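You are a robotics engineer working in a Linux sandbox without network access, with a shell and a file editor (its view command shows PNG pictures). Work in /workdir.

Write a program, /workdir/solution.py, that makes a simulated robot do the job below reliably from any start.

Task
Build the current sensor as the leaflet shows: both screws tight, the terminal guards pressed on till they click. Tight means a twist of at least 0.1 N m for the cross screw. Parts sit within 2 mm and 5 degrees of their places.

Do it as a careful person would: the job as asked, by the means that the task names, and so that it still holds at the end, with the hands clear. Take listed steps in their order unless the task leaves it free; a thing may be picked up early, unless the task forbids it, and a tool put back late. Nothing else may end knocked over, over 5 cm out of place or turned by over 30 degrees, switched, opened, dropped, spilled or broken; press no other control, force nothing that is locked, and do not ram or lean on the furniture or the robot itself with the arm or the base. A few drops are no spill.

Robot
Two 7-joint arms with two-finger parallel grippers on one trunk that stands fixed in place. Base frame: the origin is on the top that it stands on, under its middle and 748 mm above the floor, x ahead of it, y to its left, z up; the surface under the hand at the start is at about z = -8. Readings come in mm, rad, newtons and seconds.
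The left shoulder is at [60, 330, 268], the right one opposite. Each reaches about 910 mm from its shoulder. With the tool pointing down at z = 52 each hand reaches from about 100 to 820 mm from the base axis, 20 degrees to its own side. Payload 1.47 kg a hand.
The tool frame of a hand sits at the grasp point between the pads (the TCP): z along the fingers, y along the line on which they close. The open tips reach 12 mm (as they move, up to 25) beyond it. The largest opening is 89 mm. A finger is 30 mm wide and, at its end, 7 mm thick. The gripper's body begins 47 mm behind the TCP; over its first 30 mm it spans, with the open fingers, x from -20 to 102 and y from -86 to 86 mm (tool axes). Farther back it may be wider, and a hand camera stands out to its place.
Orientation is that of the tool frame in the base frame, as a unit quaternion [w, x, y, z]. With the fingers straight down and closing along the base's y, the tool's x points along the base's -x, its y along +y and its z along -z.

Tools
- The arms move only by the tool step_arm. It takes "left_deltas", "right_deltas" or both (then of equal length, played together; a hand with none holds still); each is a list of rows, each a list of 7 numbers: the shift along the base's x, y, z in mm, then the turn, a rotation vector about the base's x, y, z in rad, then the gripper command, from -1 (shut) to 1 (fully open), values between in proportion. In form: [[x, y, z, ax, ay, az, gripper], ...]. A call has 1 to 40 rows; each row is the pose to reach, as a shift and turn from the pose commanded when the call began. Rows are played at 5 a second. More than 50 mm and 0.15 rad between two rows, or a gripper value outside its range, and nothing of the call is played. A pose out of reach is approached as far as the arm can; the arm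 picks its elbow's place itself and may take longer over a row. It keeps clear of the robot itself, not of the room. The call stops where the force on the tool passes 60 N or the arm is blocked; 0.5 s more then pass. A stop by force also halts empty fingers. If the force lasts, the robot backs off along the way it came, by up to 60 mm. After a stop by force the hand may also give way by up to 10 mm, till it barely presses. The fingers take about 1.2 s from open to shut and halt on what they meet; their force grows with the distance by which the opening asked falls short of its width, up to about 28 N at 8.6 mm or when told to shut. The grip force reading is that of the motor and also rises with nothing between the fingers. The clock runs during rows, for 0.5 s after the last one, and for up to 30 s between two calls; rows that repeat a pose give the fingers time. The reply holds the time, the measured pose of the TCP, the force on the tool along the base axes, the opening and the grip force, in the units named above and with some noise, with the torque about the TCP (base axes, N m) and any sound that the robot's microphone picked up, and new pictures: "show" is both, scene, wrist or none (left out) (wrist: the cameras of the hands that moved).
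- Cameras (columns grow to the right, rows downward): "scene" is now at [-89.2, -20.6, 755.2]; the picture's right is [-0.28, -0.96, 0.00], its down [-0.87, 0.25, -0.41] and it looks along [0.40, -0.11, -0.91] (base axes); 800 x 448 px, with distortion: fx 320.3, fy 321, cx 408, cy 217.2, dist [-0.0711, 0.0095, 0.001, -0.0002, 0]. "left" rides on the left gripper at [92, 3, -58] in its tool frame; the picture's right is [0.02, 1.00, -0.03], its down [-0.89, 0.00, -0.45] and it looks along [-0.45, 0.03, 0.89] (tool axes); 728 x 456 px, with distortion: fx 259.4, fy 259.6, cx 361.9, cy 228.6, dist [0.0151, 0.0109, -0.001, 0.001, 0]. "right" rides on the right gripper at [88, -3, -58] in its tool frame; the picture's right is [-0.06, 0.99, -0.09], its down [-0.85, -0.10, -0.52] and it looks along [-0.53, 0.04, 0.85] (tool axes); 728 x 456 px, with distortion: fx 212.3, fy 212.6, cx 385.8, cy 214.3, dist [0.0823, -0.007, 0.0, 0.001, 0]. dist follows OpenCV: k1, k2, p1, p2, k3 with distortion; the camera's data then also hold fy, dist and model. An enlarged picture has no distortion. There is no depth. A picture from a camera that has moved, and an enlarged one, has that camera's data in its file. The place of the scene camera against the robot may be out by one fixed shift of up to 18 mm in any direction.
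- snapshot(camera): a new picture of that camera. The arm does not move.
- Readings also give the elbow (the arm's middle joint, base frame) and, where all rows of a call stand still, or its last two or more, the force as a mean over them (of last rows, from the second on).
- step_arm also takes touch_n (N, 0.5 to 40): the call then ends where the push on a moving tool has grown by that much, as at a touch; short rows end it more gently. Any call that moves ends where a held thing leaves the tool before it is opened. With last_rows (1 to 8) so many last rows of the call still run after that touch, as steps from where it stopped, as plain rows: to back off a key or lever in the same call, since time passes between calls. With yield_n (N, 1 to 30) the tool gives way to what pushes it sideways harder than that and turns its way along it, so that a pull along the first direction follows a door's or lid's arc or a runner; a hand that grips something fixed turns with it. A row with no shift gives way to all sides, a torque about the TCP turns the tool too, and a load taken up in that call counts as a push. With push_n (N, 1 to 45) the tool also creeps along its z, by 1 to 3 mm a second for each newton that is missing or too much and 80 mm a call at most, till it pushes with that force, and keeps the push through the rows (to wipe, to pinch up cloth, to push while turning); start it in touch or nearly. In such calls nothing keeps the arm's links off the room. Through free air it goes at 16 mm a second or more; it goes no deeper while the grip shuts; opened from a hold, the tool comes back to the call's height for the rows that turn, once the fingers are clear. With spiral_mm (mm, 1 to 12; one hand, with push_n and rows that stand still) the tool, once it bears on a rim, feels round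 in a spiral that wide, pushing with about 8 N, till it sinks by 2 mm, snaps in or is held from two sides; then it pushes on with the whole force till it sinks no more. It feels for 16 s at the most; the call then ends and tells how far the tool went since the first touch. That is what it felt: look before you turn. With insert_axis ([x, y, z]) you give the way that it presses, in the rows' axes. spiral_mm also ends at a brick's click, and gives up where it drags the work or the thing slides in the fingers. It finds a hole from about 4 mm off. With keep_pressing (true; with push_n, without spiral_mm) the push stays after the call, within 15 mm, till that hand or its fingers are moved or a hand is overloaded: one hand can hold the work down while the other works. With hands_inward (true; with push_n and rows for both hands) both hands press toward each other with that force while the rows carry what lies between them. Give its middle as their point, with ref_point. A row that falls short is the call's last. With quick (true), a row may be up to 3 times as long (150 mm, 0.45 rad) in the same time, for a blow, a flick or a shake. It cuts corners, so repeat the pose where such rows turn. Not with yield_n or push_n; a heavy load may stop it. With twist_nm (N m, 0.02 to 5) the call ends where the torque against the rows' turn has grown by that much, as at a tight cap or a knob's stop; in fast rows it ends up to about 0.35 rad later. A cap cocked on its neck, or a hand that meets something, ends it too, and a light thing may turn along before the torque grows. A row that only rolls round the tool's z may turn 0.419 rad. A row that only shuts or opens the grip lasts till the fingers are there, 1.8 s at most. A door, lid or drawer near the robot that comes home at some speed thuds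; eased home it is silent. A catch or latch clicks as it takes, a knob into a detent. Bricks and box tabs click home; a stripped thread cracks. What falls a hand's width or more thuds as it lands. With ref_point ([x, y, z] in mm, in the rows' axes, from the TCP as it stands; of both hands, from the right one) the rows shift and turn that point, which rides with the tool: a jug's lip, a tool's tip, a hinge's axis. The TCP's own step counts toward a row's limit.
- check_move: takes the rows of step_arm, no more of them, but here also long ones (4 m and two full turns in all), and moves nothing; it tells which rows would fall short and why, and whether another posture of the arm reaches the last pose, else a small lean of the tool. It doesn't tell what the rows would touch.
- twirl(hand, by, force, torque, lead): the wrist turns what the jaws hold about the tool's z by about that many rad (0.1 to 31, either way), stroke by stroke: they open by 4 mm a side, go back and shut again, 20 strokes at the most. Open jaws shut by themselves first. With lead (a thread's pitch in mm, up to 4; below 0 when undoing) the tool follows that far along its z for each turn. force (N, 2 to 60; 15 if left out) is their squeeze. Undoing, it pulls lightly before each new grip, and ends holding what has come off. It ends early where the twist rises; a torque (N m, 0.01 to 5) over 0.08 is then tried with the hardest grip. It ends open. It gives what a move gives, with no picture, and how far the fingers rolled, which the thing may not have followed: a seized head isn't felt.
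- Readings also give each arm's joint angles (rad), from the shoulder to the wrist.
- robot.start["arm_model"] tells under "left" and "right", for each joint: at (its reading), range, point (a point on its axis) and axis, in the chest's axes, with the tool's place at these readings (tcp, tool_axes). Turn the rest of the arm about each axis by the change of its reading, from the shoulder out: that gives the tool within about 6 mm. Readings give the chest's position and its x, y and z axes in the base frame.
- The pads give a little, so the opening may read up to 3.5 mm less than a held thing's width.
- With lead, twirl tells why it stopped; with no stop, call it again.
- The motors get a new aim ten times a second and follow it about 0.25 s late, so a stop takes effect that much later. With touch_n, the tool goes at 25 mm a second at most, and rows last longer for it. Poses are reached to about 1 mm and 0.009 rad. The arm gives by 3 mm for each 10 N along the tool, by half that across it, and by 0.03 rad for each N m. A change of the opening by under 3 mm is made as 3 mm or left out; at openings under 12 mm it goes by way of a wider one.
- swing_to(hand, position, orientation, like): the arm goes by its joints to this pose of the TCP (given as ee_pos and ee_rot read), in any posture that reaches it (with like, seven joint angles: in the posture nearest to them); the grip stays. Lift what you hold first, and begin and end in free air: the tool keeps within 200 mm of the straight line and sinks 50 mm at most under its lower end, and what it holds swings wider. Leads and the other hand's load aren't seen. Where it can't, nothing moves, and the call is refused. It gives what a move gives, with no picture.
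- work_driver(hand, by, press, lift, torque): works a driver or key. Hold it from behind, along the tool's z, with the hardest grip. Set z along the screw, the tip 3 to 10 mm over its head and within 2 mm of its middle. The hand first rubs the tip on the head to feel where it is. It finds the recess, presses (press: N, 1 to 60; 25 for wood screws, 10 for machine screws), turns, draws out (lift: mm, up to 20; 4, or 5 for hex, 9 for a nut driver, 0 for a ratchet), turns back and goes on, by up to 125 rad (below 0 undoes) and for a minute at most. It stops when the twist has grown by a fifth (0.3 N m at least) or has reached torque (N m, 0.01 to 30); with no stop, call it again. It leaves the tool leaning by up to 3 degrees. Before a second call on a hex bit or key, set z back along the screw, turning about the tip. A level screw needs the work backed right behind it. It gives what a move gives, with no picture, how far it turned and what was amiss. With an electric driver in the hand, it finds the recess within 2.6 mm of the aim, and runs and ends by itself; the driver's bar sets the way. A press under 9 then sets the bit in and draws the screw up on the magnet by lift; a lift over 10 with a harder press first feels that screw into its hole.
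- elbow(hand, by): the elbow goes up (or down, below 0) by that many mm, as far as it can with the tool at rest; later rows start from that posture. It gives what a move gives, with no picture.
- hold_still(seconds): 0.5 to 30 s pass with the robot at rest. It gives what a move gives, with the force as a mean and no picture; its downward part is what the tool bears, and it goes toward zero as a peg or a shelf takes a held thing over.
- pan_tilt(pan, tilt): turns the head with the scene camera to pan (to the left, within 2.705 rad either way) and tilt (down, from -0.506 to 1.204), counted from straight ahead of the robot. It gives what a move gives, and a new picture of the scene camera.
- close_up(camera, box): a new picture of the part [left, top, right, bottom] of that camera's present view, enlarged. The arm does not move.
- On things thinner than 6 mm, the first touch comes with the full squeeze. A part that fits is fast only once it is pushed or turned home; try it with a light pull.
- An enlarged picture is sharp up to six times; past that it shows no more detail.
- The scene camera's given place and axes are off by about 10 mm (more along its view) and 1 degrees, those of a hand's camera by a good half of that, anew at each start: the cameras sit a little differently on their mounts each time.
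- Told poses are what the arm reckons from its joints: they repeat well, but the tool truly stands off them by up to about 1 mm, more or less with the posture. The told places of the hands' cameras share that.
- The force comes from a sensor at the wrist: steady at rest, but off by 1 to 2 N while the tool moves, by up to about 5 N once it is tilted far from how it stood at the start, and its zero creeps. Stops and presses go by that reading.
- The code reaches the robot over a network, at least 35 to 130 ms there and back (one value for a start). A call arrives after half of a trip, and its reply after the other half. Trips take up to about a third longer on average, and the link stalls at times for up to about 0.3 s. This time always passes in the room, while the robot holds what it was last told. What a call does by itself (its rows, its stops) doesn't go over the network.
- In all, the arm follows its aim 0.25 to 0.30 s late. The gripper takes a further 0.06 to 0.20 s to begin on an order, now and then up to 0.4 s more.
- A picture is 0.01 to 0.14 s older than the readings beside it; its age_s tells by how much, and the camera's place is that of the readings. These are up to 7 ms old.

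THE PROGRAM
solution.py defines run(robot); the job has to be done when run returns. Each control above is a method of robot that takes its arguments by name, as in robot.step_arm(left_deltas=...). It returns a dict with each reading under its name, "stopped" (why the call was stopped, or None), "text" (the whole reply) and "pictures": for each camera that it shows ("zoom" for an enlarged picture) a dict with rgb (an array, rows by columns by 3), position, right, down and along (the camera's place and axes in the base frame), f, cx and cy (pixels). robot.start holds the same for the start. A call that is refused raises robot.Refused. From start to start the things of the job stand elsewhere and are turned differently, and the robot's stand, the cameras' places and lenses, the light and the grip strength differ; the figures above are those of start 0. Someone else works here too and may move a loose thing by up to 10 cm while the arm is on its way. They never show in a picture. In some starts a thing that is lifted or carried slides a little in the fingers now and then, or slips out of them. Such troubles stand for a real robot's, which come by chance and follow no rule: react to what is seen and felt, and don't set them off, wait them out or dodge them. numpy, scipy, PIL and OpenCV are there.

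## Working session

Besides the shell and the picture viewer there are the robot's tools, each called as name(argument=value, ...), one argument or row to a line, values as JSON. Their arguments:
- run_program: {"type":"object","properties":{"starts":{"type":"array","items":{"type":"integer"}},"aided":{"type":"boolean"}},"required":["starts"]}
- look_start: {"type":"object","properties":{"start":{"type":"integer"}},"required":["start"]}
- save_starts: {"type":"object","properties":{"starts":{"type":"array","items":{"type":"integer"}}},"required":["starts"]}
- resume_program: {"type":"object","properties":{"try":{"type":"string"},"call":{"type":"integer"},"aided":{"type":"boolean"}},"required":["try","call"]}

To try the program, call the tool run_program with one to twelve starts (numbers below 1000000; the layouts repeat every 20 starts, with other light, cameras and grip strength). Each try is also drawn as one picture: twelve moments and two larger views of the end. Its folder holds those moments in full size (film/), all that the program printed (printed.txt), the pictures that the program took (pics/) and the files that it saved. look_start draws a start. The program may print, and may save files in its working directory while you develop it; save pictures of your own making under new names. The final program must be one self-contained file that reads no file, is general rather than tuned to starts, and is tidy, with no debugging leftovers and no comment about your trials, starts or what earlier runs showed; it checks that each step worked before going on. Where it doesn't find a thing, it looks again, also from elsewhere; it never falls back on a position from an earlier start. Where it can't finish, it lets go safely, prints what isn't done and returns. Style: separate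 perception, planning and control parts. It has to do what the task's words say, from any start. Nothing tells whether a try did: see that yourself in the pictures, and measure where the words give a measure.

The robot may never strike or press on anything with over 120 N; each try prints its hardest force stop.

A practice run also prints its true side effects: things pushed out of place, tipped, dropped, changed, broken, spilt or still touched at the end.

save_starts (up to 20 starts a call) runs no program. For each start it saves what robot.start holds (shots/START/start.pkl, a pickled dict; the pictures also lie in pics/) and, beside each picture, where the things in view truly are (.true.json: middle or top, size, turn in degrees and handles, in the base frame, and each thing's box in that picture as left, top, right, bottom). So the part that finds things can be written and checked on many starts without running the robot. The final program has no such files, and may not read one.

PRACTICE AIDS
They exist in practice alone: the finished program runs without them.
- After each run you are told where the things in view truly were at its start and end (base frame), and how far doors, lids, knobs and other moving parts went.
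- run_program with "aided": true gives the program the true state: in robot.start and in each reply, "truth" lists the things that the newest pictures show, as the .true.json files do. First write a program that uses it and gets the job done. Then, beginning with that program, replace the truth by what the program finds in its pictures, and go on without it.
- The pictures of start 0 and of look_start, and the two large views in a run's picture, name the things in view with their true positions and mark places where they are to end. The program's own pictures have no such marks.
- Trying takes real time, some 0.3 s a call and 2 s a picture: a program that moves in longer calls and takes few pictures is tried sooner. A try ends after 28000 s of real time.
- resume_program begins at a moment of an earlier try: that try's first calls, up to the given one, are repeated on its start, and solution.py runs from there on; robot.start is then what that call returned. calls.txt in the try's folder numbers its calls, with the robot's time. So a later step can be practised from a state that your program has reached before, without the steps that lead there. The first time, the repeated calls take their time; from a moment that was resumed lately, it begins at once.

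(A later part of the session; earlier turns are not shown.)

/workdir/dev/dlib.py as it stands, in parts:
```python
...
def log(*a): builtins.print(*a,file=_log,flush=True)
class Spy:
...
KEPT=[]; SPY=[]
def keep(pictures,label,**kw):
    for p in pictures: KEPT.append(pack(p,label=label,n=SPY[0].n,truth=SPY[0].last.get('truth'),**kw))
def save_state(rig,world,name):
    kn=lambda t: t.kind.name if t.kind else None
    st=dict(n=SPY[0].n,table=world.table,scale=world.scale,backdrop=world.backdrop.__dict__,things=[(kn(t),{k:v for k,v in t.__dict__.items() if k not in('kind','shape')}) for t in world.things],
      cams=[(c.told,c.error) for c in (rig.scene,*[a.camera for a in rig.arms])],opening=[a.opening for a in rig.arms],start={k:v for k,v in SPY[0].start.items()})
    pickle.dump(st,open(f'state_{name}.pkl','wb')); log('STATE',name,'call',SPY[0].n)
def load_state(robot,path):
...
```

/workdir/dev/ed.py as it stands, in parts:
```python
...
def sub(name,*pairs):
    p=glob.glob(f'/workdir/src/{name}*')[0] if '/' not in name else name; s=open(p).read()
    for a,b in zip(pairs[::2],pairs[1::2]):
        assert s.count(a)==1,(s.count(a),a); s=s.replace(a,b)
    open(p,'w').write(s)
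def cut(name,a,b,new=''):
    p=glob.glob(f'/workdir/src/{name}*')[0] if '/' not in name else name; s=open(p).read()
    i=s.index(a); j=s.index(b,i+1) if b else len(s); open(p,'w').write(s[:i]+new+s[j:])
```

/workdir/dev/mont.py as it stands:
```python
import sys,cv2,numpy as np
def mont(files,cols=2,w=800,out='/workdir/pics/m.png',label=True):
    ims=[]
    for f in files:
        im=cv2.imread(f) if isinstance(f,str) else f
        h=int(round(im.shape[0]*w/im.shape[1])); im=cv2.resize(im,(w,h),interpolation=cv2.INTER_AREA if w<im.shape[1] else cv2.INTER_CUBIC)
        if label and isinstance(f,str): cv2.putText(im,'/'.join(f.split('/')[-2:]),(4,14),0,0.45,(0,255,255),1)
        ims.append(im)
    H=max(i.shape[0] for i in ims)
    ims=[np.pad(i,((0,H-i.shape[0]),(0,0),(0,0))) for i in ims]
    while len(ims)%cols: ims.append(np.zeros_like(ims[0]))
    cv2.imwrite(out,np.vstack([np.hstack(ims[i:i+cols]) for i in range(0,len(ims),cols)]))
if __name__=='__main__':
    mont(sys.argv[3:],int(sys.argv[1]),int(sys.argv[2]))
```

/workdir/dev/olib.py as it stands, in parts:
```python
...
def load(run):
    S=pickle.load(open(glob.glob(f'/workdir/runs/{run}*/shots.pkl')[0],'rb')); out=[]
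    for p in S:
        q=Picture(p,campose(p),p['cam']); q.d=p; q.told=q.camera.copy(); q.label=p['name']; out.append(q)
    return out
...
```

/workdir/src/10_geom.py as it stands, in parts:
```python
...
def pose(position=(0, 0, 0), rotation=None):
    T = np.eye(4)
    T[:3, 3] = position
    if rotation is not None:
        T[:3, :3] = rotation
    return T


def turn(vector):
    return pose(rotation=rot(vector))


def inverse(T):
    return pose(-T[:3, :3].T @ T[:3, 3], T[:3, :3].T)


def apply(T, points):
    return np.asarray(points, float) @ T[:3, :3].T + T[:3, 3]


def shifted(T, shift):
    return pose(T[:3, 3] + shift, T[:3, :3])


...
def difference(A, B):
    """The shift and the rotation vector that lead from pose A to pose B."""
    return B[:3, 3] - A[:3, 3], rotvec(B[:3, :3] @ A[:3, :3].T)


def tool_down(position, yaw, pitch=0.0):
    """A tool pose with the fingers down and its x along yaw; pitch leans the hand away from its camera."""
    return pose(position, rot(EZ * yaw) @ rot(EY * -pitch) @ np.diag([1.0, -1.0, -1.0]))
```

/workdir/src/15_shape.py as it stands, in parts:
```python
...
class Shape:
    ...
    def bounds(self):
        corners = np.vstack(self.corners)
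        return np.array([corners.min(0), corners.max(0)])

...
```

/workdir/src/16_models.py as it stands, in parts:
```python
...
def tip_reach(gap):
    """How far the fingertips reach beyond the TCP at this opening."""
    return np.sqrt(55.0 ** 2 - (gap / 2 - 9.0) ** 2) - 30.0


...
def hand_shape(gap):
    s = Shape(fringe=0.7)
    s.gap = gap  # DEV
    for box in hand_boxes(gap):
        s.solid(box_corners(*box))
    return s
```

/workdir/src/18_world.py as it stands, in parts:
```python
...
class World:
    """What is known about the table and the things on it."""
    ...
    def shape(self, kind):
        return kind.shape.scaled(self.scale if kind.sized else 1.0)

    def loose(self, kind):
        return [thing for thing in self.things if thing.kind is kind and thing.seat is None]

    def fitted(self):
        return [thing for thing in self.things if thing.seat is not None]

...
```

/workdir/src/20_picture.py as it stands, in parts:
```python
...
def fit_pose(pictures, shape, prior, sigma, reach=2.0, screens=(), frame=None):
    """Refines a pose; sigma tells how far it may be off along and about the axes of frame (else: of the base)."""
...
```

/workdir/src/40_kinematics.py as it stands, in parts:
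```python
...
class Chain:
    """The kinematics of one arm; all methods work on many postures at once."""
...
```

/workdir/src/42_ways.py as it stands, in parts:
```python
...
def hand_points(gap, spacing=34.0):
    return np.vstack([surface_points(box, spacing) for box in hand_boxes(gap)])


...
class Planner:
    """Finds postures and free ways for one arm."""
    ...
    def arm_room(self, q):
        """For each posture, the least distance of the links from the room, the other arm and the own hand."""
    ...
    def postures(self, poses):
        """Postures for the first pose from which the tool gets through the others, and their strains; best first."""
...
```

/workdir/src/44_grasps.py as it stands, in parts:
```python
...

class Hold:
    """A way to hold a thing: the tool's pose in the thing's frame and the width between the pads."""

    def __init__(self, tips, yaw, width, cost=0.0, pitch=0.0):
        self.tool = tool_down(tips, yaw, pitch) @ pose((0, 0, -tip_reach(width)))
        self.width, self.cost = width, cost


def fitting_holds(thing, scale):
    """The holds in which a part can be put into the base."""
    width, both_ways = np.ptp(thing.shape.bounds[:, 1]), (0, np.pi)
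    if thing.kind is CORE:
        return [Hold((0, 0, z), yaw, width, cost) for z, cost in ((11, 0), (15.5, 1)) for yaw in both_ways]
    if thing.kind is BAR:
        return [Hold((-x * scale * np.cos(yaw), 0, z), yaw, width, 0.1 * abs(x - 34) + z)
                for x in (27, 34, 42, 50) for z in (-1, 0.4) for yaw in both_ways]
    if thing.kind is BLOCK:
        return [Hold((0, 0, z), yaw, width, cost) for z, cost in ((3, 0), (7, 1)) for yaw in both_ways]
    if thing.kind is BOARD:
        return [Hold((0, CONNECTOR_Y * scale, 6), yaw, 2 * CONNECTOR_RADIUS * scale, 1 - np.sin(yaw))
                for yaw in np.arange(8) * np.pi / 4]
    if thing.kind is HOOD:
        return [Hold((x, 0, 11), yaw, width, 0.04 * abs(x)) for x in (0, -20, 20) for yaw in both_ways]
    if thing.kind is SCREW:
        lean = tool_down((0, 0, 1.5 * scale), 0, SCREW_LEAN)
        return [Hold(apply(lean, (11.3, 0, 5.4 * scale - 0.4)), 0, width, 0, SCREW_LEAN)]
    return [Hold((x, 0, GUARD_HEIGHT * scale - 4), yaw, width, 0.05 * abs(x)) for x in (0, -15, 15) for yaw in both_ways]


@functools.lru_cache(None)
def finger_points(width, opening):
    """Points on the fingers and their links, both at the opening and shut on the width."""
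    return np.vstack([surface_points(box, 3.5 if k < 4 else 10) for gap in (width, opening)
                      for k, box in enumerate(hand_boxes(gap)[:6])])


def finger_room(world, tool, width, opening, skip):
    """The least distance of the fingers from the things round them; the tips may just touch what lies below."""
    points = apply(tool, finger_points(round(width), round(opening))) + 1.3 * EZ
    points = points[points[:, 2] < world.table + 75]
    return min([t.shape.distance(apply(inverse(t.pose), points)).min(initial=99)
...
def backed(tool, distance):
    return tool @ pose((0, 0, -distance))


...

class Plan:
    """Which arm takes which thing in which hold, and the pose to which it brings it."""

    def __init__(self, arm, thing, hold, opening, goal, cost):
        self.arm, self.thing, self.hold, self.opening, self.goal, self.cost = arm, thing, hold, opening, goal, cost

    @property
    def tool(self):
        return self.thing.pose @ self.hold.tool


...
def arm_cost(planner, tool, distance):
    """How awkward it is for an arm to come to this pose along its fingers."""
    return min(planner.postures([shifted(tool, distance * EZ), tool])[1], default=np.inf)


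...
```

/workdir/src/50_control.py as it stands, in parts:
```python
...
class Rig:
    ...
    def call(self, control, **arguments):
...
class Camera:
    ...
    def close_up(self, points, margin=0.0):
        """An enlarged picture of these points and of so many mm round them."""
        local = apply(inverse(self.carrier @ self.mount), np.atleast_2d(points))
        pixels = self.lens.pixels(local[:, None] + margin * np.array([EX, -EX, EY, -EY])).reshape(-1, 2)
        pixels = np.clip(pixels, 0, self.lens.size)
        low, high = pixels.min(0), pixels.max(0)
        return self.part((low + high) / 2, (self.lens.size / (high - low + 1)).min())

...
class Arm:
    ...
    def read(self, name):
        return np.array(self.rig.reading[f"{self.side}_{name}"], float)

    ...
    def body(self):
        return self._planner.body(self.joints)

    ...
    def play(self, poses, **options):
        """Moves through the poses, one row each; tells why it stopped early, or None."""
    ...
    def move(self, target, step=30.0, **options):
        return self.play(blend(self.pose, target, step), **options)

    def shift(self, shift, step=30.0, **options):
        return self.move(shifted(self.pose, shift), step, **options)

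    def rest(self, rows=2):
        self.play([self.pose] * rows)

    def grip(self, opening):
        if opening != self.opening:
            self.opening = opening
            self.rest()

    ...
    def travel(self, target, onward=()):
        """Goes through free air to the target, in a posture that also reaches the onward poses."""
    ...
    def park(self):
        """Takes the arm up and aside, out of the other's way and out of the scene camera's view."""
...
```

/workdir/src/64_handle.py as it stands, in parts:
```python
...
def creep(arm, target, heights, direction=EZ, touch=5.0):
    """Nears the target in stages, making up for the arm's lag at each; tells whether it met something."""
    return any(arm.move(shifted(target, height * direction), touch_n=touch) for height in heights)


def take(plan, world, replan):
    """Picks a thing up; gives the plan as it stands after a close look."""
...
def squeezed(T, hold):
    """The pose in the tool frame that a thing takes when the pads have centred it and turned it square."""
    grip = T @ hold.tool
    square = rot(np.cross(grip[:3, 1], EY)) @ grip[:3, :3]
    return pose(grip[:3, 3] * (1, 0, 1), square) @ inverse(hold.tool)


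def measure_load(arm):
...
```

```bash
cd /workdir && cat dev/dlib.py dev/main1.py dev/ed.py dev/show.py dev/lg.sh; echo ------; cat solution.py
```

```text
# development harness: loads src, logs calls, keeps pictures
import builtins,glob,os,pickle,time,traceback,sys
for _f in sorted(glob.glob('/workdir/src/[0-9]*.py')): exec(compile(open(_f).read(),_f,'exec'))
np.set_printoptions(precision=2,suppress=True,linewidth=220)
_log=open('log.txt','w')
def log(*a): builtins.print(*a,file=_log,flush=True)
class Spy:
    def __init__(s,robot): s._r=robot; s.start=robot.start; s.Refused=robot.Refused; s.n=0; s.truth={}; s.t0=time.time()
    def __getattr__(s,name):
        f=getattr(s._r,name)
        def g(**kw):
            s.n+=1; side='left' if 'left_deltas' in kw else 'right' if 'right_deltas' in kw else kw.get('hand')
            short={k:(f'{len(v)}x{np.array(v[-1])}' if k.endswith('deltas') else np.array(v) if isinstance(v,list) else v) for k,v in kw.items() if k!='orientation'}
            short=' '.join(f'{k}={v}' for k,v in short.items())
            try: r=f(**kw)
            except s.Refused as e: log(f'  #{s.n} {name} {short} REFUSED {e}'); raise
            if name=='check_move': log(f'  #{s.n} {name} {short} {r["text"][:200]}')
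            elif side and 't' in r:
                extra=r['text'].split('head pan, tilt')[-1].split('\n',1)[1:]
                log(f'  #{s.n} t{r["t"]} {name} {short} -> {r[side+"_ee_pos"]} F{r[side+"_ft_force"]} M{r[side+"_moment"]} g{r[side+"_finger_gap"]}', np.array(r[side+'_joint angles']) if name=='swing_to' else '', ' | '.join(extra).replace('\n',' | ').replace('the force on the tool changed by as much as was asked; the commanded pose now lies on the row\'s line, as far along as the tool got','TOUCH')[:400],*[f'{k}={r[k]}' for k in r if 'sound' in k or 'heard' in k])
            else: log(f'  #{s.n} {name} {short}')
            s.last=r
            return r
        return g
def pack(p,**kw): return dict(rgb=cv2.imencode('.png',p.rgb)[1],f=p.focal[0],fy=p.focal[1],cx=p.centre[0],cy=p.centre[1],dist=p.dist,camera=p.camera,name=p.name,hands=[(sh.gap,T) for sh,T in p.screens],**kw)
KEPT=[]; SPY=[]
def keep(pictures,label,**kw):
    for p in pictures: KEPT.append(pack(p,label=label,n=SPY[0].n,truth=SPY[0].last.get('truth'),**kw))
def save_state(rig,world,name):
    kn=lambda t: t.kind.name if t.kind else None
    st=dict(n=SPY[0].n,table=world.table,scale=world.scale,backdrop=world.backdrop.__dict__,things=[(kn(t),{k:v for k,v in t.__dict__.items() if k not in('kind','shape')}) for t in world.things],
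      cams=[(c.told,c.error) for c in (rig.scene,*[a.camera for a in rig.arms])],opening=[a.opening for a in rig.arms],start={k:v for k,v in SPY[0].start.items()})
    pickle.dump(st,open(f'state_{name}.pkl','wb')); log('STATE',name,'call',SPY[0].n)
def load_state(robot,path):
    st=pickle.load(open(path,'rb')); now=robot.start; robot.start=st['start']; robot.n=st['n']; world=World(); rig=Rig(robot,world)
    world.table=st['table']; world.resize(st['scale']); world.backdrop.__dict__.update(st['backdrop'])
    for i,(k,d) in enumerate(st['things']):
        if i>1: kind=next(x for x in KINDS if x.name==k); world.things.append(Thing(kind,world.shape(kind),None))
        world.things[i].__dict__.update(d)
    for c,(t,e) in zip((rig.scene,*[a.camera for a in rig.arms]),st['cams']): c.told,c.error=t,e
    for a,o in zip(rig.arms,st['opening']): a.opening=o
    rig.call('hold_still',seconds=0.5)
    return rig,world
exec(open('/workdir/dev/dlib.py').read())
def run(robot):
    robot=Spy(robot); SPY.append(robot); world=World(); rig=Rig(robot,world)
    try:
        prepare(rig,world); save_state(rig,world,'0')
        for i,stage in enumerate(STAGES[:5]):
            for seat in stage.seats(world.scale):
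                log('=====',stage.kind.name,round(time.time()-robot.t0)); fit_part(rig,world,stage,seat)
            save_state(rig,world,str(i+1))
    except Exception: log(traceback.format_exc()); print('FAILED')
    pickle.dump(KEPT,open('kept.pkl','wb')); print('real',time.time()-robot.t0,'cpu',time.process_time())
import glob
def sub(name,*pairs):
    p=glob.glob(f'/workdir/src/{name}*')[0] if '/' not in name else name; s=open(p).read()
    for a,b in zip(pairs[::2],pairs[1::2]):
        assert s.count(a)==1,(s.count(a),a); s=s.replace(a,b)
    open(p,'w').write(s)
def cut(name,a,b,new=''):
    p=glob.glob(f'/workdir/src/{name}*')[0] if '/' not in name else name; s=open(p).read()
    i=s.index(a); j=s.index(b,i+1) if b else len(s); open(p,'w').write(s[:i]+new+s[j:])
# show.py RUN label [indices] : overlays of kept pictures
exec(open('/workdir/dev/olib.py').read())
run=glob.glob(f'/workdir/runs/{sys.argv[1]}*')[0]; D=pickle.load(open(f'{run}/kept.pkl','rb'))
st=sorted(glob.glob(f'{run}/state_*')); scale=float(os.environ.get('S',0)) or pickle.load(open(st[0],'rb'))['scale']
D=[d for d in D if d['label'] in sys.argv[2].split(',')]; print(len(D),[(i,d['n']) for i,d in enumerate(D)] if len(sys.argv)<4 else '')
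if len(sys.argv)>3:
    D=[D[int(i)] for i in sys.argv[3].split(',')]; ims=[]
    for d in D:
        p=unpack(d); sh=next((k.shape for k in KINDS if k.name==d.get('kind')),base_shape()).scaled(d.get('scale',scale))
        im=draw(p,[(sh,d['fit'])] if 'fit' in d and not os.environ.get('RAW') else [],2,float(os.environ.get('G',0.8))); cv2.putText(im,f"{d['label']} #{d['n']}",(8,30),0,1,(0,255,255),2); ims.append(im)
    n=len(ims); cols=1 if n==1 else 2 if n<=4 else 3; mont(ims,cols,{1:1100,2:760,3:600}[cols])
#!/bin/bash
# lg.sh RUN [extra exclude] : compact log
grep -v '^  #' /workdir/runs/$1*/log.txt | grep -v "^neigh\|^settle\|^check\|^plans\|^   [a-z]\|^fingers\|^calib${2:+\|$2}" | sed 's/  */ /g; s/array//g; s/np.float64//g; s/\[ /[/g'| cut -c1-${W:-150}
------
exec(open('/workdir/dev/dlib.py').read())
def run(robot):
    robot=Spy(robot); SPY.append(robot); rig,world=load_state(robot,'/workdir/runs/016_start109/state_6.pkl')
    arm=min(rig.arms,key=lambda a:a.pose[2,3])
    try:
        th=[t for t in world.fitted() if t.kind is SCREW][0]; th.pose=shifted(th.pose,-EZ)
        top=world.base.pose[2,3]+HOOD_TOP*world.scale
        arm.grip(20); T=tool_down((*th.pose[:2,3],top+0.8+25),0.0)
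        def see():
            arm.rest(1); p=arm.camera.close_up(th.centre,14); ps=[p]
            best=max((fit_pose(ps,th.shape,shifted(th.pose,-d*EZ),(.3,.3,1,.05,.05,0),1.0,screens_round(world,th)) for d in range(0,6)),key=lambda f:f.support)
            keep(ps,'x',fit=best.pose,kind='screw'); log('screw',best.support,best.pose[:3,3]-(*th.pose[:2,3],top),best.pose[:3,2])
        arm.travel(shifted(T,25*EZ),[T]); see()
        arm.move(T,touch_n=4)
        for k in range(5):
            r=rig.call('twirl',hand=arm.side,by=10,force=15,torque=0.2); log(r['text'].split('head pan, tilt')[-1],[ (k,v) for k,v in r.items() if not k.startswith(('left','right','chest','text','head','pict'))]); arm.opening=20
            see()
            if 'twist' in r['text'] and k>2: break
    except Exception: log(traceback.format_exc()); print('FAILED')
    pickle.dump(KEPT,open('kept.pkl','wb'))
```

```bash
cd /workdir && cat > solution.py <<'E'
exec(open('/workdir/dev/dlib.py').read())
def run(robot):
    robot=Spy(robot); SPY.append(robot); rig,world=load_state(robot,'/workdir/runs/016_start109/state_6.pkl')
    arm=min(rig.arms,key=lambda a:a.pose[2,3])
    try:
        th=[t for t in world.fitted() if t.kind is SCREW][0]; th.pose=shifted(th.pose,-EZ)
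        top=world.base.pose[2,3]+HOOD_TOP*world.scale
        arm.grip(20); T=tool_down((*th.pose[:2,3],top+1.3+25),0.0)
        def see():
            arm.rest(1); p=arm.camera.close_up(th.centre,14); keep([p],'x')
        arm.travel(shifted(T,25*EZ),[T]); see()
        arm.move(shifted(T,4*EZ),touch_n=4)
        for k in range(3):
            r=rig.call('twirl',hand=arm.side,by=20,force=15,torque=0.2,lead=1.0); arm.opening=20
            log(r['text'].split('head pan, tilt')[-1], [t for t in r.get('truth',[]) if 'screw' in str(t) and 'driver' not in str(t)])
            see()
            if 'twist' in r['text'] or r['stopped']: break
        arm.grip(0)
        for k in range(8):
            arm.play([arm.pose@turn(0.05*EZ),arm.pose@turn(0.1*EZ)]+[arm.pose@turn(0.1*EZ)]*3)
        arm.grip(20); arm.shift(30*EZ); see(); log(robot.last.get('truth'))
    except Exception: log(traceback.format_exc()); print('FAILED')
    pickle.dump(KEPT,open('kept.pkl','wb'))
E
```

```text
(no output)
```

resume_program(
  try="016_start109",
  call=410,
  aided=true,
)

```text
start 109: the program ran to its end; ended at 625 s after 32 calls; force stops 0; side effects: none; picture: runs/018_start109/film.png
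truly, at the start (base frame, mm): steel core middle [298.0, 234.0, 10.0], turned -73.0 degrees; copper bar middle [309.0, 366.0, 1.0], turned -79.0 degrees; sensing block middle [198.0, 369.0, 6.0], turned 144.0 degrees; steel core middle [428.0, 419.0, 10.0], turned 142.0 degrees; copper bar middle [370.0, 304.0, 13.0], turned -88.0 degrees; sensing block middle [88.0, 122.0, 6.0], turned -179.0 degrees; steel core middle [213.0, -17.0, 10.0], turned 46.0 degrees; copper bar middle [366.0, 263.0, 13.0], turned -79.0 degrees; sensing block middle [9.0, 190.0, 6.0], turned -94.0 degrees; long circuit board middle [209.0, -265.0, 8.0], turned -165.0 degrees; sensor hood middle [469.0, -199.0, 10.0], turned 6.0 degrees; terminal guard middle [172.0, -151.0, 6.0], turned -165.0 degrees; terminal guard middle [141.0, -64.0, 6.0], turned 111.0 degrees; leaflet middle [605.0, 130.0, 136.0], turned -82.0 degrees; cross screwdriver middle [447.0, 68.0, 13.0], turned -58.0 degrees; current sensor base middle [316.0, 65.0, 25.0], turned -86.0 degrees
truly, at the end (base frame, mm): copper bar middle [313.0, 63.0, 21.0], turned -88.0 degrees; sensing block middle [198.0, 369.0, 6.0], turned 144.0 degrees; copper bar middle [315.0, 21.0, 21.0], turned 92.0 degrees; sensing block middle [88.0, 122.0, 6.0], turned -179.0 degrees; copper bar middle [312.0, 104.0, 21.0], turned -88.0 degrees; sensing block middle [9.0, 190.0, 6.0], turned -94.0 degrees; long circuit board middle [314.0, 63.0, 46.0], turned -88.0 degrees; sensor hood middle [314.0, 63.0, 35.0], turned -88.0 degrees; cross screw middle [221.0, 173.0, 3.0], turned 99.0 degrees; terminal guard middle [172.0, -151.0, 6.0], turned -165.0 degrees; cross screw middle [311.0, 131.0, 42.0], turned -170.0 degrees; terminal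 guard middle [141.0, -64.0, 6.0], turned 111.0 degrees; current sensor base middle [314.0, 63.0, 25.0], turned -88.0 degrees; cross screwdriver middle [447.0, 68.0, 13.0], turned -58.0 degrees; leaflet middle [605.0, 130.0, 136.0], turned -82.0 degrees; capacitor middle [544.0, 406.0, 22.0], turned -80.0 degrees
```

```bash
cd /workdir && cat runs/018*/log.txt | sed 's/  */ /g' | cut -c1-900 | tail -40
```

```text
 #413 t410.5 step_arm right_deltas=2x[ 0. 0. 50. 0. 0. 0. -0.55] -> [322.7, 118.7, 167.7] F[-0.5, 0.8, 0.0] M[0.01, -0.04, 0.0] g20.0 
 #414 t413.5 swing_to hand=right position=[ 527.59 -238.94 283.56] like=[ 0.73 -0.2 -0.39 2.17 -0.45 0.97 -0.51] -> [527.7, -238.5, 283.6] F[-0.8, 0.6, 0.0] M[-0.07, -0.12, -0.03] g20.0 [ 0.69 -0.2 -0.36 2.17 -0.44 0.96 -0.52] 
 #415 t416.0 swing_to hand=right position=[313.89 133.35 172.69] like=[ 1.23 0.25 -0.17 1.9 0.05 1. 1.03] -> [313.6, 133.6, 172.9] F[-0.6, 0.2, 0.2] M[-0.01, -0.09, -0.02] g20.0 [ 1.15 0.25 -0.09 1.89 0.03 1. 1.05] 
 #416 check_move right_deltas=3x[ 0. -0. -100. 0. -0. -0. -0.55] every row is in reach
 #417 t417.3 step_arm right_deltas=2x[ 0. -0. -75. -0. -0. -0. -0.55] -> [314.2, 133.7, 97.5] F[-0.6, 0.5, -0.2] M[-0.05, -0.11, -0.01] g20.0 
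 #418 t418.1 step_arm right_deltas=1x[ 0. 0. 0. 0. 0. 0. -0.55] -> [314.3, 133.5, 97.7] F[-0.7, 0.4, -0.1] M[-0.05, -0.12, -0.01] g20.0 
 #419 close_up camera=right box=[319 223 441 299]
 #420 t419.6 step_arm right_deltas=1x[ -0. -0. -21. 0. -0. -0. -0.55] touch_n=4 -> [313.6, 132.7, 76.5] F[-0.8, 0.2, 0.2] M[-0.01, -0.13, -0.01] g20.0 
 #421 t481.0 twirl hand=right by=20 force=15 torque=0.2 lead=1.0 -> [312.1, 133.5, 73.4] F[-0.2, 0.2, -0.2] M[0.01, -0.05, -0.01] g15.6 fingers rolled: 17.977 | strokes: 7
: [0.0, 1.148]
fingers rolled: 17.977
strokes: 7 [{'name': 'cross screw', 'centre': [221.0, 173.0, 3.0], 'size': [10.0, 10.0, 15.0], 'yaw': 99.0, 'tilt': 76, 'foot_top_z': [-5.0, 11.0]}, {'name': 'cross screw', 'centre': [311.0, 133.0, 44.0], 'size': [10.0, 10.0, 15.0], 'yaw': -17.0, 'tilt': 0, 'foot_top_z': [37.0, 52.0]}]
 #422 t482.0 step_arm right_deltas=1x[ 0. 0. 0. 0. 0. 0. -0.55] -> [312.1, 133.5, 73.4] F[-0.3, 0.1, -0.3] M[0.01, -0.06, -0.01] g19.6 
 #423 close_up camera=right box=[321 257 442 333]
 #424 t541.2 twirl hand=right by=20 force=15 torque=0.2 lead=1.0 -> [310.7, 132.0, 71.0] F[-0.5, 0.0, -0.3] M[0.02, -0.09, -0.01] g15.2 fingers rolled: 15.708 | strokes: 6
: [0.0, 1.148]
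fingers rolled: 15.708
strokes: 6 [{'name': 'cross screw', 'centre': [221.0, 173.0, 3.0], 'size': [10.0, 10.0, 15.0], 'yaw': 99.0, 'tilt': 76, 'foot_top_z': [-5.0, 11.0]}, {'name': 'cross screw', 'centre': [312.0, 134.0, 42.0], 'size': [10.0, 10.0, 15.0], 'yaw': -166.0, 'tilt': 0, 'foot_top_z': [35.0, 50.0]}]
 #425 t542.2 step_arm right_deltas=1x[ 0. 0. 0. 0. 0. 0. -0.55] -> [310.7, 132.0, 71.0] F[-0.6, 0.2, -0.3] M[0.01, -0.1, -0.01] g20.4 
 #426 close_up camera=right box=[321 265 443 341]
 #427 t609.2 twirl hand=right by=20 force=15 torque=0.2 lead=1.0 -> [311.0, 131.4, 71.1] F[-0.8, 0.4, -0.1] M[-0.04, -0.15, -0.01] g15.6 fingers rolled: 15.708 | strokes: 6
: [0.0, 1.148]
fingers rolled: 15.708
strokes: 6 [{'name': 'cross screw', 'centre': [221.0, 173.0, 3.0], 'size': [10.0, 10.0, 15.0], 'yaw': 99.0, 'tilt': 76, 'foot_top_z': [-5.0, 11.0]}, {'name': 'cross screw', 'centre': [311.0, 132.0, 42.0], 'size': [10.0, 10.0, 15.0], 'yaw': -169.0, 'tilt': 0, 'foot_top_z': [35.0, 50.0]}]
 #428 t610.2 step_arm right_deltas=1x[ 0. 0. 0. 0. 0. 0. -0.55] -> [310.9, 131.4, 71.1] F[-0.9, 0.4, -0.1] M[-0.04, -0.15, 0.0] g20.4 
 #429 close_up camera=right box=[323 265 444 341]
 #430 t611.7 step_arm right_deltas=2x[ 0. 0. 0. 0. 0. 0. -1.] -> [311.0, 131.4, 71.1] F[-0.8, 0.4, -0.2] M[-0.03, -0.16, -0.01] g10.0 
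 #431 t613.3 step_arm right_deltas=5x[ 0. 0. 0. -0. -0. -0.1 -1. ] -> [310.6, 131.0, 71.1] F[-1.7, -0.6, 0.3] M[0.0, -0.08, -0.04] g9.6 
 #432 t614.9 step_arm right_deltas=5x[ 0. 0. 0. -0. 0. -0.1 -1. ] -> [311.5, 130.9, 71.1] F[-1.0, 0.0, -0.2] M[-0.03, -0.1, 0.0] g9.6 
 #433 t616.5 step_arm right_deltas=5x[ 0. 0. 0. -0. 0. -0.1 -1. ] -> [311.7, 130.9, 71.2] F[-0.3, 0.1, -0.1] M[0.0, -0.16, 0.03] g9.6 
 #434 t618.1 step_arm right_deltas=5x[ 0. 0. 0. -0. 0. -0.1 -1. ] -> [311.4, 131.0, 71.2] F[-1.6, -0.1, -0.1] M[0.01, -0.11, 0.01] g9.6 
 #435 t619.1 step_arm right_deltas=5x[ 0. 0. 0. -0. -0. -0.1 -1. ] -> [311.4, 131.0, 71.2] F[-1.7, 0.4, -0.2] M[0.0, -0.11, 0.01] g9.6 
 #436 t620.1 step_arm right_deltas=5x[ 0. 0. 0. -0. -0. -0.1 -1. ] -> [311.5, 131.0, 71.2] F[-1.6, 0.6, -0.1] M[0.01, -0.09, 0.0] g9.6 
 #437 t621.1 step_arm right_deltas=5x[ 0. 0. 0. -0. -0. -0.1 -1. ] -> [311.5, 131.0, 71.2] F[-1.4, 0.6, -0.2] M[0.0, -0.1, 0.0] g9.6 
 #438 t622.1 step_arm right_deltas=5x[ 0. 0. 0. -0. -0. -0.1 -1. ] -> [311.5, 131.0, 71.2] F[-1.3, 0.6, -0.1] M[0.01, -0.09, 0.0] g9.6 
 #439 t623.6 step_arm right_deltas=2x[ 0. 0. 0. 0. 0. 0. -0.55] -> [311.6, 130.9, 71.2] F[-0.6, 0.1, 0.1] M[-0.01, -0.13, -0.02] g19.6 
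 #440 t624.6 step_arm right_deltas=2x[ 0. 0. 30. 0. 0. 0. -0.55] -> [310.9, 131.4, 101.3] F[-0.6, 0.4, -0.4] M[-0.02, -0.1, -0.02] g19.6 
 #441 t625.4 step_arm right_deltas=1x[ 0. 0. 0. 0. 0. 0. -0.55] -> [311.0, 131.5, 101.1] F[-0.5, 0.3, -0.3] M[-0.02, -0.1, -0.02] g19.6 
 #442 close_up camera=right box=[319 224 441 300]
[{'name': 'copper bar', 'centre': [313.0, 63.0, 21.0], 'size': [15.0, 98.0, 4.0], 'yaw': -88.0, 'tilt': 0, 'foot_top_z': [19.0, 23.0]}, {'name': 'sensing block', 'centre': [198.0, 369.0, 6.0], 'size': [24.0, 20.0, 13.0], 'yaw': 144.0, 'tilt': 0, 'foot_top_z': [-1.0, 13.0]}, {'name': 'copper bar', 'centre': [315.0, 21.0, 21.0], 'size': [15.0, 98.0, 4.0], 'yaw': 92.0, 'tilt': 0, 'foot_top_z': [19.0, 23.0]}, {'name': 'sensing block', 'centre': [88.0, 122.0, 6.0], 'size': [24.0, 20.0, 13.0], 'yaw': -179.0, 'tilt': 0, 'foot_top_z': [-1.0, 13.0]}, {'name': 'copper bar', 'centre': [312.0, 104.0, 21.0], 'size': [15.0, 98.0, 4.0], 'yaw': -88.0, 'tilt': 0, 'foot_top_z': [19.0, 23.0]}, {'name': 'sensing block', 'centre': [9.0, 190.0, 6.0], 'size': [24.0, 20.0, 13.0], 'yaw': -94.0, 'tilt': 0, 'foot_top_z': [-1.0, 13.0]}, {'name': 'long circuit board', 'centre': [314.0, 63.0, 46.0], 'size': [122.0, 4
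```

```bash
cd /workdir && cat > solution.py <<'E'
exec(open('/workdir/dev/dlib.py').read())
def run(robot):
    robot=Spy(robot); SPY.append(robot); rig,world=load_state(robot,'/workdir/runs/016_start109/state_6.pkl')
    arm=min(rig.arms,key=lambda a:a.pose[2,3])
    try:
        def see():
            r=rig.call('snapshot',camera=arm.side); log([(t['centre'],t['yaw']) for t in r.get('truth',[]) if t['name'] in('cross screw','current sensor base')], arm.read('finger_force'))
        see(); arm.grip(0); see()
        for tw in (0.04,0.06,0.08,0.1):
            arm.grip(20); T=arm.pose; arm.play([T@turn(-0.4*k*EZ) for k in (1,2,3,3)]); arm.grip(0); T=arm.pose
            arm.play([T@turn(0.4*k*EZ) for k in (1,2,3)],twist_nm=tw); see()
        arm.grip(20)
        r=rig.call('twirl',hand=arm.side,by=6,force=60,torque=0.15); see()
        arm.grip(22); arm.shift(30*EZ); see()
    except Exception: log(traceback.format_exc()); print('FAILED')
E
```

```text
(no output)
```

resume_program(
  try="018_start109",
  call=429,
  aided=true,
)

```text
start 109: the program ran to its end; ended at 672 s after 30 calls; force stops 0; side effects: none; picture: runs/019_start109/film.png
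truly, at the start (base frame, mm): steel core middle [298.0, 234.0, 10.0], turned -73.0 degrees; copper bar middle [309.0, 366.0, 1.0], turned -79.0 degrees; sensing block middle [198.0, 369.0, 6.0], turned 144.0 degrees; steel core middle [428.0, 419.0, 10.0], turned 142.0 degrees; copper bar middle [370.0, 304.0, 13.0], turned -88.0 degrees; sensing block middle [88.0, 122.0, 6.0], turned -179.0 degrees; steel core middle [213.0, -17.0, 10.0], turned 46.0 degrees; copper bar middle [366.0, 263.0, 13.0], turned -79.0 degrees; sensing block middle [9.0, 190.0, 6.0], turned -94.0 degrees; long circuit board middle [209.0, -265.0, 8.0], turned -165.0 degrees; sensor hood middle [469.0, -199.0, 10.0], turned 6.0 degrees; terminal guard middle [172.0, -151.0, 6.0], turned -165.0 degrees; terminal guard middle [141.0, -64.0, 6.0], turned 111.0 degrees; leaflet middle [605.0, 130.0, 136.0], turned -82.0 degrees; cross screwdriver middle [447.0, 68.0, 13.0], turned -58.0 degrees; current sensor base middle [316.0, 65.0, 25.0], turned -86.0 degrees
truly, at the end (base frame, mm): copper bar middle [312.0, 60.0, 21.0], turned -87.0 degrees; sensing block middle [198.0, 369.0, 6.0], turned 144.0 degrees; copper bar middle [315.0, 19.0, 21.0], turned 93.0 degrees; sensing block middle [88.0, 122.0, 6.0], turned -179.0 degrees; copper bar middle [310.0, 102.0, 21.0], turned -87.0 degrees; sensing block middle [9.0, 190.0, 6.0], turned -94.0 degrees; long circuit board middle [312.0, 60.0, 46.0], turned -87.0 degrees; sensor hood middle [313.0, 60.0, 35.0], turned -87.0 degrees; cross screw middle [221.0, 173.0, 3.0], turned 99.0 degrees; terminal guard middle [172.0, -151.0, 6.0], turned -165.0 degrees; cross screw middle [309.0, 129.0, 42.0], turned -170.0 degrees; terminal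 guard middle [141.0, -64.0, 6.0], turned 111.0 degrees; current sensor base middle [312.0, 61.0, 25.0], turned -87.0 degrees; cross screwdriver middle [447.0, 68.0, 13.0], turned -58.0 degrees; leaflet middle [605.0, 130.0, 136.0], turned -82.0 degrees; capacitor middle [544.0, 406.0, 22.0], turned -80.0 degrees
```

```bash
cd /workdir && cat runs/019*/log.txt | sed 's/  */ /g' | cut -c1-330 | grep -v snapshot | tail -40; head -3 runs/018*/calls.txt | cut -c1-200
```

```text
 #411 hold_still seconds=0.5
[([221.0, 173.0, 3.0], 99.0), ([311.0, 132.0, 42.0], -169.0), ([314.0, 63.0, 25.0], -88.0)] 0.1
 #413 t612.9 step_arm right_deltas=2x[ 0. 0. 0. 0. 0. 0. -1.] -> [311.2, 131.4, 71.1] F[-0.8, 0.4, -0.1] M[-0.04, -0.16, -0.01] g10.0 
[([221.0, 173.0, 3.0], 99.0), ([311.0, 132.0, 42.0], -169.0), ([313.0, 63.0, 25.0], -88.0)] 28.0
 #415 t614.2 step_arm right_deltas=2x[ 0. 0. 0. 0. 0. 0. -0.55] -> [311.2, 131.5, 71.1] F[-1.0, 0.4, 0.0] M[-0.03, -0.16, -0.01] g20.4 
 #416 t615.6 step_arm right_deltas=4x[ 0. 0. 0. 0.01 0. 1.2 -0.55] -> [311.0, 131.0, 71.1] F[-0.7, 0.3, 0.1] M[-0.05, -0.13, -0.02] g20.4 
 #417 t617.0 step_arm right_deltas=2x[ 0. 0. 0. 0. 0. 0. -1.] -> [310.9, 131.1, 71.1] F[-0.7, 0.7, -0.1] M[-0.04, -0.12, 0.0] g9.6 
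 #418 t617.9 step_arm right_deltas=3x[ 0. 0. 0. -0.01 -0. -1.2 -1. ] twist_nm=0.04 -> [311.1, 130.8, 71.2] F[-0.2, 0.0, 0.0] M[-0.05, -0.1, -0.03] g9.6 stopped in row 2 (right hand): the torque grew by the amount asked; the commanded pose is now the measured one
[([221.0, 173.0, 3.0], 99.0), ([311.0, 132.0, 42.0], -169.0), ([313.0, 63.0, 25.0], -88.0)] 28.0
 #420 t619.2 step_arm right_deltas=2x[ 0. 0. 0. 0. 0. 0. -0.55] -> [311.0, 131.0, 71.3] F[-0.5, 0.5, 0.1] M[-0.04, -0.1, -0.02] g19.6 
 #421 t620.6 step_arm right_deltas=4x[ 0. 0. 0. 0.01 0. 1.2 -0.55] -> [310.9, 130.8, 71.4] F[-0.7, 0.3, -0.1] M[-0.03, -0.12, -0.01] g19.6 
 #422 t622.2 step_arm right_deltas=2x[ 0. 0. 0. 0. 0. 0. -1.] -> [310.9, 130.9, 71.4] F[-0.6, 0.9, 0.0] M[-0.03, -0.12, 0.0] g9.6 
 #423 t623.3 step_arm right_deltas=3x[ 0. 0. 0. -0.01 0. -1.2 -1. ] twist_nm=0.06 -> [310.9, 130.7, 71.4] F[-0.2, 0.3, -0.1] M[-0.05, -0.1, 0.01] g9.6 stopped in row 2 (right hand): the torque grew by the amount asked; the commanded pose is now the measured one
[([221.0, 173.0, 3.0], 99.0), ([310.0, 131.0, 42.0], -169.0), ([313.0, 62.0, 25.0], -88.0)] 28.0
 #425 t624.6 step_arm right_deltas=2x[ 0. 0. 0. 0. 0. 0. -0.55] -> [310.8, 130.7, 71.4] F[-0.7, 0.4, -0.2] M[-0.03, -0.11, -0.01] g19.6 
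 #426 t626.0 step_arm right_deltas=4x[ 0. 0. 0. 0.01 -0.01 1.2 -0.55] -> [310.4, 130.6, 71.5] F[-0.7, 0.4, -0.3] M[-0.03, -0.12, -0.01] g19.6 
 #427 t627.4 step_arm right_deltas=2x[ 0. 0. 0. 0. 0. 0. -1.] -> [310.5, 130.6, 71.5] F[-0.6, 0.4, -0.2] M[-0.03, -0.11, -0.02] g10.0 
 #428 t628.5 step_arm right_deltas=3x[ 0. 0. 0. -0. 0. -1.2 -1. ] twist_nm=0.08 -> [310.7, 130.6, 71.3] F[-0.1, 0.7, -0.2] M[-0.04, -0.14, 0.01] g9.6 stopped in row 3 (right hand): the torque grew by the amount asked; the commanded pose is now the measured one
[([221.0, 173.0, 3.0], 99.0), ([310.0, 131.0, 42.0], -169.0), ([313.0, 62.0, 25.0], -88.0)] 27.6
 #430 t630.0 step_arm right_deltas=2x[ 0. 0. 0. 0. 0. 0. -0.55] -> [310.7, 130.6, 71.3] F[-0.6, 0.4, -0.2] M[-0.04, -0.11, -0.02] g19.6 
 #431 t631.4 step_arm right_deltas=4x[ 0. 0. 0. 0. -0. 1.2 -0.55] -> [310.8, 130.5, 71.3] F[-0.7, 0.3, -0.2] M[-0.02, -0.12, -0.01] g19.6 
 #432 t633.0 step_arm right_deltas=2x[ 0. 0. 0. 0. 0. 0. -1.] -> [310.7, 130.6, 71.2] F[-0.5, 0.5, -0.2] M[-0.03, -0.09, -0.02] g9.6 
 #433 t634.6 step_arm right_deltas=3x[ 0. 0. 0. -0.01 -0. -1.2 -1. ] twist_nm=0.1 -> [310.7, 130.5, 71.0] F[-0.9, 0.6, -0.3] M[-0.04, -0.07, 0.01] g9.6 
[([221.0, 173.0, 3.0], 99.0), ([310.0, 131.0, 42.0], -169.0), ([313.0, 62.0, 25.0], -88.0)] 28.3
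 #435 t636.1 step_arm right_deltas=2x[ 0. 0. 0. 0. 0. 0. -0.55] -> [310.8, 130.5, 71.1] F[-0.4, 0.5, 0.1] M[-0.03, -0.11, -0.01] g19.6 
 #436 t669.1 twirl hand=right by=6 force=60 torque=0.15 -> [310.8, 130.8, 71.1] F[-0.6, 0.3, -0.1] M[-0.03, -0.12, -0.01] g15.6 fingers rolled: 6.004 | strokes: 4
[([221.0, 173.0, 3.0], 99.0), ([309.0, 129.0, 42.0], -170.0), ([312.0, 61.0, 25.0], -87.0)] 0.1
 #438 t670.4 step_arm right_deltas=2x[ 0. 0. 0. 0. 0. 0. -0.5] -> [310.8, 130.8, 71.1] F[-0.8, 0.4, -0.1] M[-0.03, -0.13, -0.02] g22.4 
 #439 t671.4 step_arm right_deltas=2x[ 0. 0. 30. 0. 0. 0. -0.5] -> [310.5, 131.0, 101.5] F[-0.9, 0.5, -0.3] M[-0.04, -0.15, -0.02] g22.4 
[([221.0, 173.0, 3.0], 99.0), ([309.0, 129.0, 42.0], -170.0), ([312.0, 61.0, 25.0], -87.0)] 0.1
1 1.3 s pan_tilt
2 1.4 s snapshot
3 6.1 s swing_to
```

```bash
cd /workdir
cat dev/olib.py | head -12; cat > dev/t16.py <<'E'
exec(open('/workdir/dev/olib.py').read())
st=pickle.load(open('/workdir/runs/016_start109/state_6.pkl','rb'))
world=World(); world.fixture.pose=world.base.pose=st['things'][0][1]['pose']; world.backdrop.__dict__.update(st['backdrop'])
P={s:Planner(Chain(st['start'],s),world) for s in('left','right')}
import time
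for g,t in (('left','right'),('right','left')):
    out=[]; t0=time.time()
    for x,z,az,el in itertools.product((340,),(150,210),(-0.4,0,0.4),(0,0.5,0.8,1.1)):
        side=P[t].side
        D=pose((x,0,z),rot(EZ*side*(QUARTER+az))@rot(EY*(QUARTER-el)))
        G=D@turn(-QUARTER*EY)@tool_down((14,0,10),np.pi)
        P[g].other=np.zeros((0,4)); P[g].hand=hand_points(24); P[t].hand=hand_points(50)
        q,s=P[g].postures([G])
        if not len(q): continue
        P[t].other=P[g].body(q[0])[:-2]
        for roll in range(4):
            T=D@tool_down((0,0,80),roll*QUARTER)
            q2,s2=P[t].postures([backed(T,90),T])
            if len(q2): out.append((s[0]+s2[0],x,z,az,el,roll,q[0].round(1),q2[0].round(1),P[t].arm_room(q2[0])[0].round(),P[g].arm_room(q[0])[0].round()))
    print(g,time.time()-t0)
    for o in sorted(out,key=first)[:5]: print(*o)
E
python3 dev/t16.py; python3 - <<'E'
import json,glob,numpy as np
for s in range(20):
    f=glob.glob(f'/workdir/shots/{s}/pics/*scene*.true.json') or glob.glob(f'/workdir/shots/{s}/*scene*.true.json')
    if not f: continue
    d=json.load(open(f[0])); d=d if isinstance(d,list) else d.get('things',d)
    print(s,[(t['name'][:14],t['centre'],t.get('yaw'),t.get('tilt')) for t in d if 'driver' in t['name'] or 'base' in t['name']])
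E
```

```text
import pickle,os,sys,glob,time
sys.path.insert(0,'/workdir/dev')
for f in sorted(glob.glob('/workdir/src/[0-9]*.py')): exec(compile(open(f).read(),f,'exec'))
from mont import mont
np.set_printoptions(precision=2,suppress=True,linewidth=200)
def campose(p): 
    U,_,V=np.linalg.svd(np.stack([p['right'],p['down'],p['along']],1)); return pose(p['position'],U@V)
def load(run):
    S=pickle.load(open(glob.glob(f'/workdir/runs/{run}*/shots.pkl')[0],'rb')); out=[]
    for p in S:
        q=Picture(p,campose(p),p['cam']); q.d=p; q.told=q.camera.copy(); q.label=p['name']; out.append(q)
    return out
left 2.2475385665893555
0.5307050857385374 340 210 0.4 1.1 2 [ 0.7 -0.1 -0.3  2.4  1.2  1.2  0.9] [ 1.  -0.8 -0.2  2.5  0.   1.  -0.4] 147.0 131.0
0.5891975088843848 340 210 0.4 1.1 1 [ 0.7 -0.1 -0.3  2.4  1.2  1.2  0.9] [ 0.8 -0.8 -0.1  2.4  0.2  1.   1.1] 158.0 131.0
0.592720090142745 340 150 0.4 1.1 2 [ 0.6  0.1 -0.2  2.4  1.3  1.2  0.7] [ 1.  -0.8 -0.2  2.6  0.   0.8 -0.4] 108.0 142.0
0.6480537459164896 340 150 0.4 1.1 1 [ 0.6  0.1 -0.2  2.4  1.3  1.2  0.7] [ 0.8 -0.8 -0.1  2.6  0.2  0.9  1. ] 110.0 142.0
0.6602016662634512 340 210 0 0.8 1 [ 1.  -0.4 -0.3  2.6  1.   0.6  1.5] [ 0.7 -0.7 -0.3  2.6  0.6  1.   0.2] 118.0 106.0
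right 2.272120952606201
0.5305485782076981 340 210 0.4 1.1 2 [ 0.7 -0.1 -0.3  2.4  1.2  1.2  0.9] [ 1.  -0.8 -0.2  2.5  0.   1.  -0.4] 158.0 131.0
0.588814216331204 340 210 0.4 1.1 3 [ 0.7 -0.1 -0.3  2.4  1.2  1.2  0.9] [ 0.8 -0.8 -0.1  2.4  0.2  1.   1.1] 143.0 131.0
0.5925218537826847 340 150 0.4 1.1 2 [ 0.6  0.1 -0.2  2.4  1.3  1.2  0.7] [ 1.  -0.8 -0.2  2.6  0.   0.8 -0.4] 108.0 143.0
0.6476066204097118 340 150 0.4 1.1 3 [ 0.6  0.1 -0.2  2.4  1.3  1.2  0.7] [ 0.8 -0.8 -0.1  2.6  0.2  0.9  1. ] 110.0 143.0
0.6602076986100378 340 210 0 0.8 3 [ 1.  -0.4 -0.3  2.6  1.   0.6  1.5] [ 0.7 -0.7 -0.3  2.6  0.6  1.   0.2] 119.0 106.0
0 [('current sensor', [334.0, -92.0, 19.0], -52.0, 0)]
1 []
2 [('cross screwdri', [460.0, 104.0, 7.0], -103.0, 0), ('current sensor', [326.0, 141.0, 19.0], -92.0, 0)]
3 [('cross screwdri', [449.0, 20.0, 6.0], -109.0, 0)]
4 [('current sensor', [362.0, -51.0, 21.0], -96.0, 0)]
5 [('cross screwdri', [475.0, 24.0, 10.0], -83.0, 0)]
6 [('cross screwdri', [479.0, 99.0, 11.0], -90.0, 0), ('current sensor', [356.0, 180.0, 23.0], -88.0, 0)]
7 [('current sensor', [334.0, 51.0, 25.0], -90.0, 0)]
8 []
9 [('cross screwdri', [447.0, 68.0, 13.0], -58.0, 0), ('current sensor', [316.0, 65.0, 25.0], -86.0, 0)]
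10 []
11 [('current sensor', [352.0, 97.0, 20.0], -85.0, 0), ('cross screwdri', [470.0, 79.0, 8.0], -91.0, 0)]
12 []
13 [('current sensor', [379.0, -62.0, 23.0], -84.0, 0)]
14 [('current sensor', [345.0, -49.0, 26.0], -86.0, 0)]
15 [('cross screwdri', [457.0, -143.0, 5.0], -105.0, 0)]
16 [('current sensor', [352.0, -39.0, 18.0], -91.0, 0)]
17 []
18 [('current sensor', [362.0, -2.0, 19.0], -83.0, 0), ('cross screwdri', [494.0, -12.0, 6.0], -84.0, 0)]
19 []
```

```bash
cd /workdir/dev && python3 - <<'E'
from ed import *
cut('44','class Hold:','@functools.lru_cache(None)\ndef finger_points','''class Hold:
    """A way to hold a thing: the tool's pose in the thing's frame and the width between the pads."""

    def __init__(self, tips, width, cost=0.0):
        self.tool = tips @ pose((0, 0, -tip_reach(width)))
        self.width, self.cost = width, cost


def fitting_holds(thing, scale):
    """The holds in which a part can be put into the base."""
    width, both_ways = np.ptp(thing.shape.bounds[:, 1]), (0, np.pi)
    if thing.kind is CORE:
        return [Hold(tool_down((0, 0, z), yaw), width, cost) for z, cost in ((11, 0), (15.5, 1)) for yaw in both_ways]
    if thing.kind is BAR:
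        return [Hold(tool_down((-x * scale * np.cos(yaw), 0, z), yaw), width, 0.1 * abs(x - 34) + z)
                for x in (27, 34, 42, 50) for z in (-1, 0.4) for yaw in both_ways]
    if thing.kind is BLOCK:
        return [Hold(tool_down((0, 0, z), yaw), width, cost) for z, cost in ((3, 0), (7, 1)) for yaw in both_ways]
    if thing.kind is BOARD:
        return [Hold(tool_down((0, CONNECTOR_Y * scale, 6), yaw), 2 * CONNECTOR_RADIUS * scale, 1 - np.sin(yaw))
                for yaw in np.arange(8) * np.pi / 4]
    if thing.kind is HOOD:
        return [Hold(tool_down((x, 0, 11), yaw), width, 0.04 * abs(x)) for x in (0, -20, 20) for yaw in both_ways]
    if thing.kind is SCREW:
        return [Hold(tool_down((0, 0, 1.5 * scale), 0, SCREW_LEAN) @ pose((11.3, 0, 5.4 * scale - 0.4)), width)]
    return [Hold(tool_down((x, 0, GUARD_HEIGHT * scale - 4), yaw), width, 0.05 * abs(x))
            for x in (0, -15, 15) for yaw in both_ways]


def nose_holds(scale):
    """Holds across the front of the screwdriver's handle, with the camera toward the tip."""
    return [Hold(turn(roll * EZ) @ turn(-QUARTER * EY) @ tool_down((14 * scale, 0, 15 * abs(roll) - 11), np.pi),
                 24.5 * scale, 5 * abs(roll)) for roll in (0, -0.3, 0.3)]


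def rear_hold(scale):
    """The hold of the screwdriver from behind."""
    return Hold(tool_down((0, 0, 55 * scale), np.pi), 30.7 * scale)


def meeting_pose(side):
    """The screwdriver's pose when it changes hands; its handle leans toward this side."""
    return pose((340, 0, 200), rot(EZ * side * (QUARTER + 0.3)) @ rot(0.5 * EY))


''')
sub('44','''

class Plan:''','''

class Plan:''')
s=open('/workdir/src/44_grasps.py').read()
s+='''

def plan_taking(planners, world, thing, holds):
    """The best plan to pick a thing up in one of these holds, or None."""
    plans = [Plan(arm, thing, hold, opening, None, cost + arm_cost(planner, thing.pose @ hold.tool, 80))
             for cost, hold, opening in free_holds(world, thing, holds) for arm, planner in planners.items()]
    return min((plan for plan in plans if plan.cost < np.inf), key=lambda plan: plan.cost, default=None)
'''
open('/workdir/src/44_grasps.py','w').write(s)
E
cd /workdir; cat > solution.py <<'E'
exec(open('/workdir/dev/dlib.py').read())
def run(robot):
    robot=Spy(robot); SPY.append(robot); rig,world=load_state(robot,'/workdir/runs/016_start109/state_6.pkl')
    try:
        driver=world.loose(DRIVER)[0]
        planners={a:a.lone_planner for a in rig.arms}
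        plan=plan_taking(planners,world,driver,nose_holds(world.scale))
        plan=take(plan,world,lambda: plan_taking({plan.arm:plan.arm.planner},world,driver,nose_holds(world.scale)))
        giver=plan.arm; taker=giver.other; hold=rear_hold(world.scale)
        giver.travel(meeting_pose(taker._planner.side)@inverse(giver.load_pose)); giver.rest(1); measure_load(giver)
        taker.grip(hold.width+16)
        taker.travel(backed(driver.pose@hold.tool,90)); taker.rest(1)
        p=taker.camera.close_up(apply(driver.pose,driver.shape.box),6); f=fit_pose([p],*driver.screen,(1,1,1,.01,.01,.01),2,[(hand_shape(round(giver.gap)),giver.pose)])
        keep([p],'x',fit=f.pose,kind='screwdriver'); log('seen by taker',f.support,difference(driver.pose,f.pose))
        T=driver.pose@hold.tool; creep(taker,T,(10,0),-T[:3,2])
        taker.grip(0); keep([rig.scene.close_up(driver.centre,200)],'x')
        giver.grip(45); giver.load=None; giver.move(backed(giver.pose,90))
        taker.load,taker.load_pose=driver,squeezed(inverse(taker.pose)@driver.pose,hold); measure_load(taker)
        tip=apply(driver.pose,(0,0,-85))
        keep([giver.camera.close_up(apply(driver.pose,driver.shape.box),6),giver.camera.close_up(tip,15),taker.camera.close_up(tip,15)],'x',fit=driver.pose,kind='screwdriver')
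        giver.park(); driver.lp=taker.load_pose; driver.arm=taker.side; save_state(rig,world,'7')
    except Exception: log(traceback.format_exc()); print('FAILED')
    pickle.dump(KEPT,open('kept.pkl','wb'))
E
```

```text
(no output)
```

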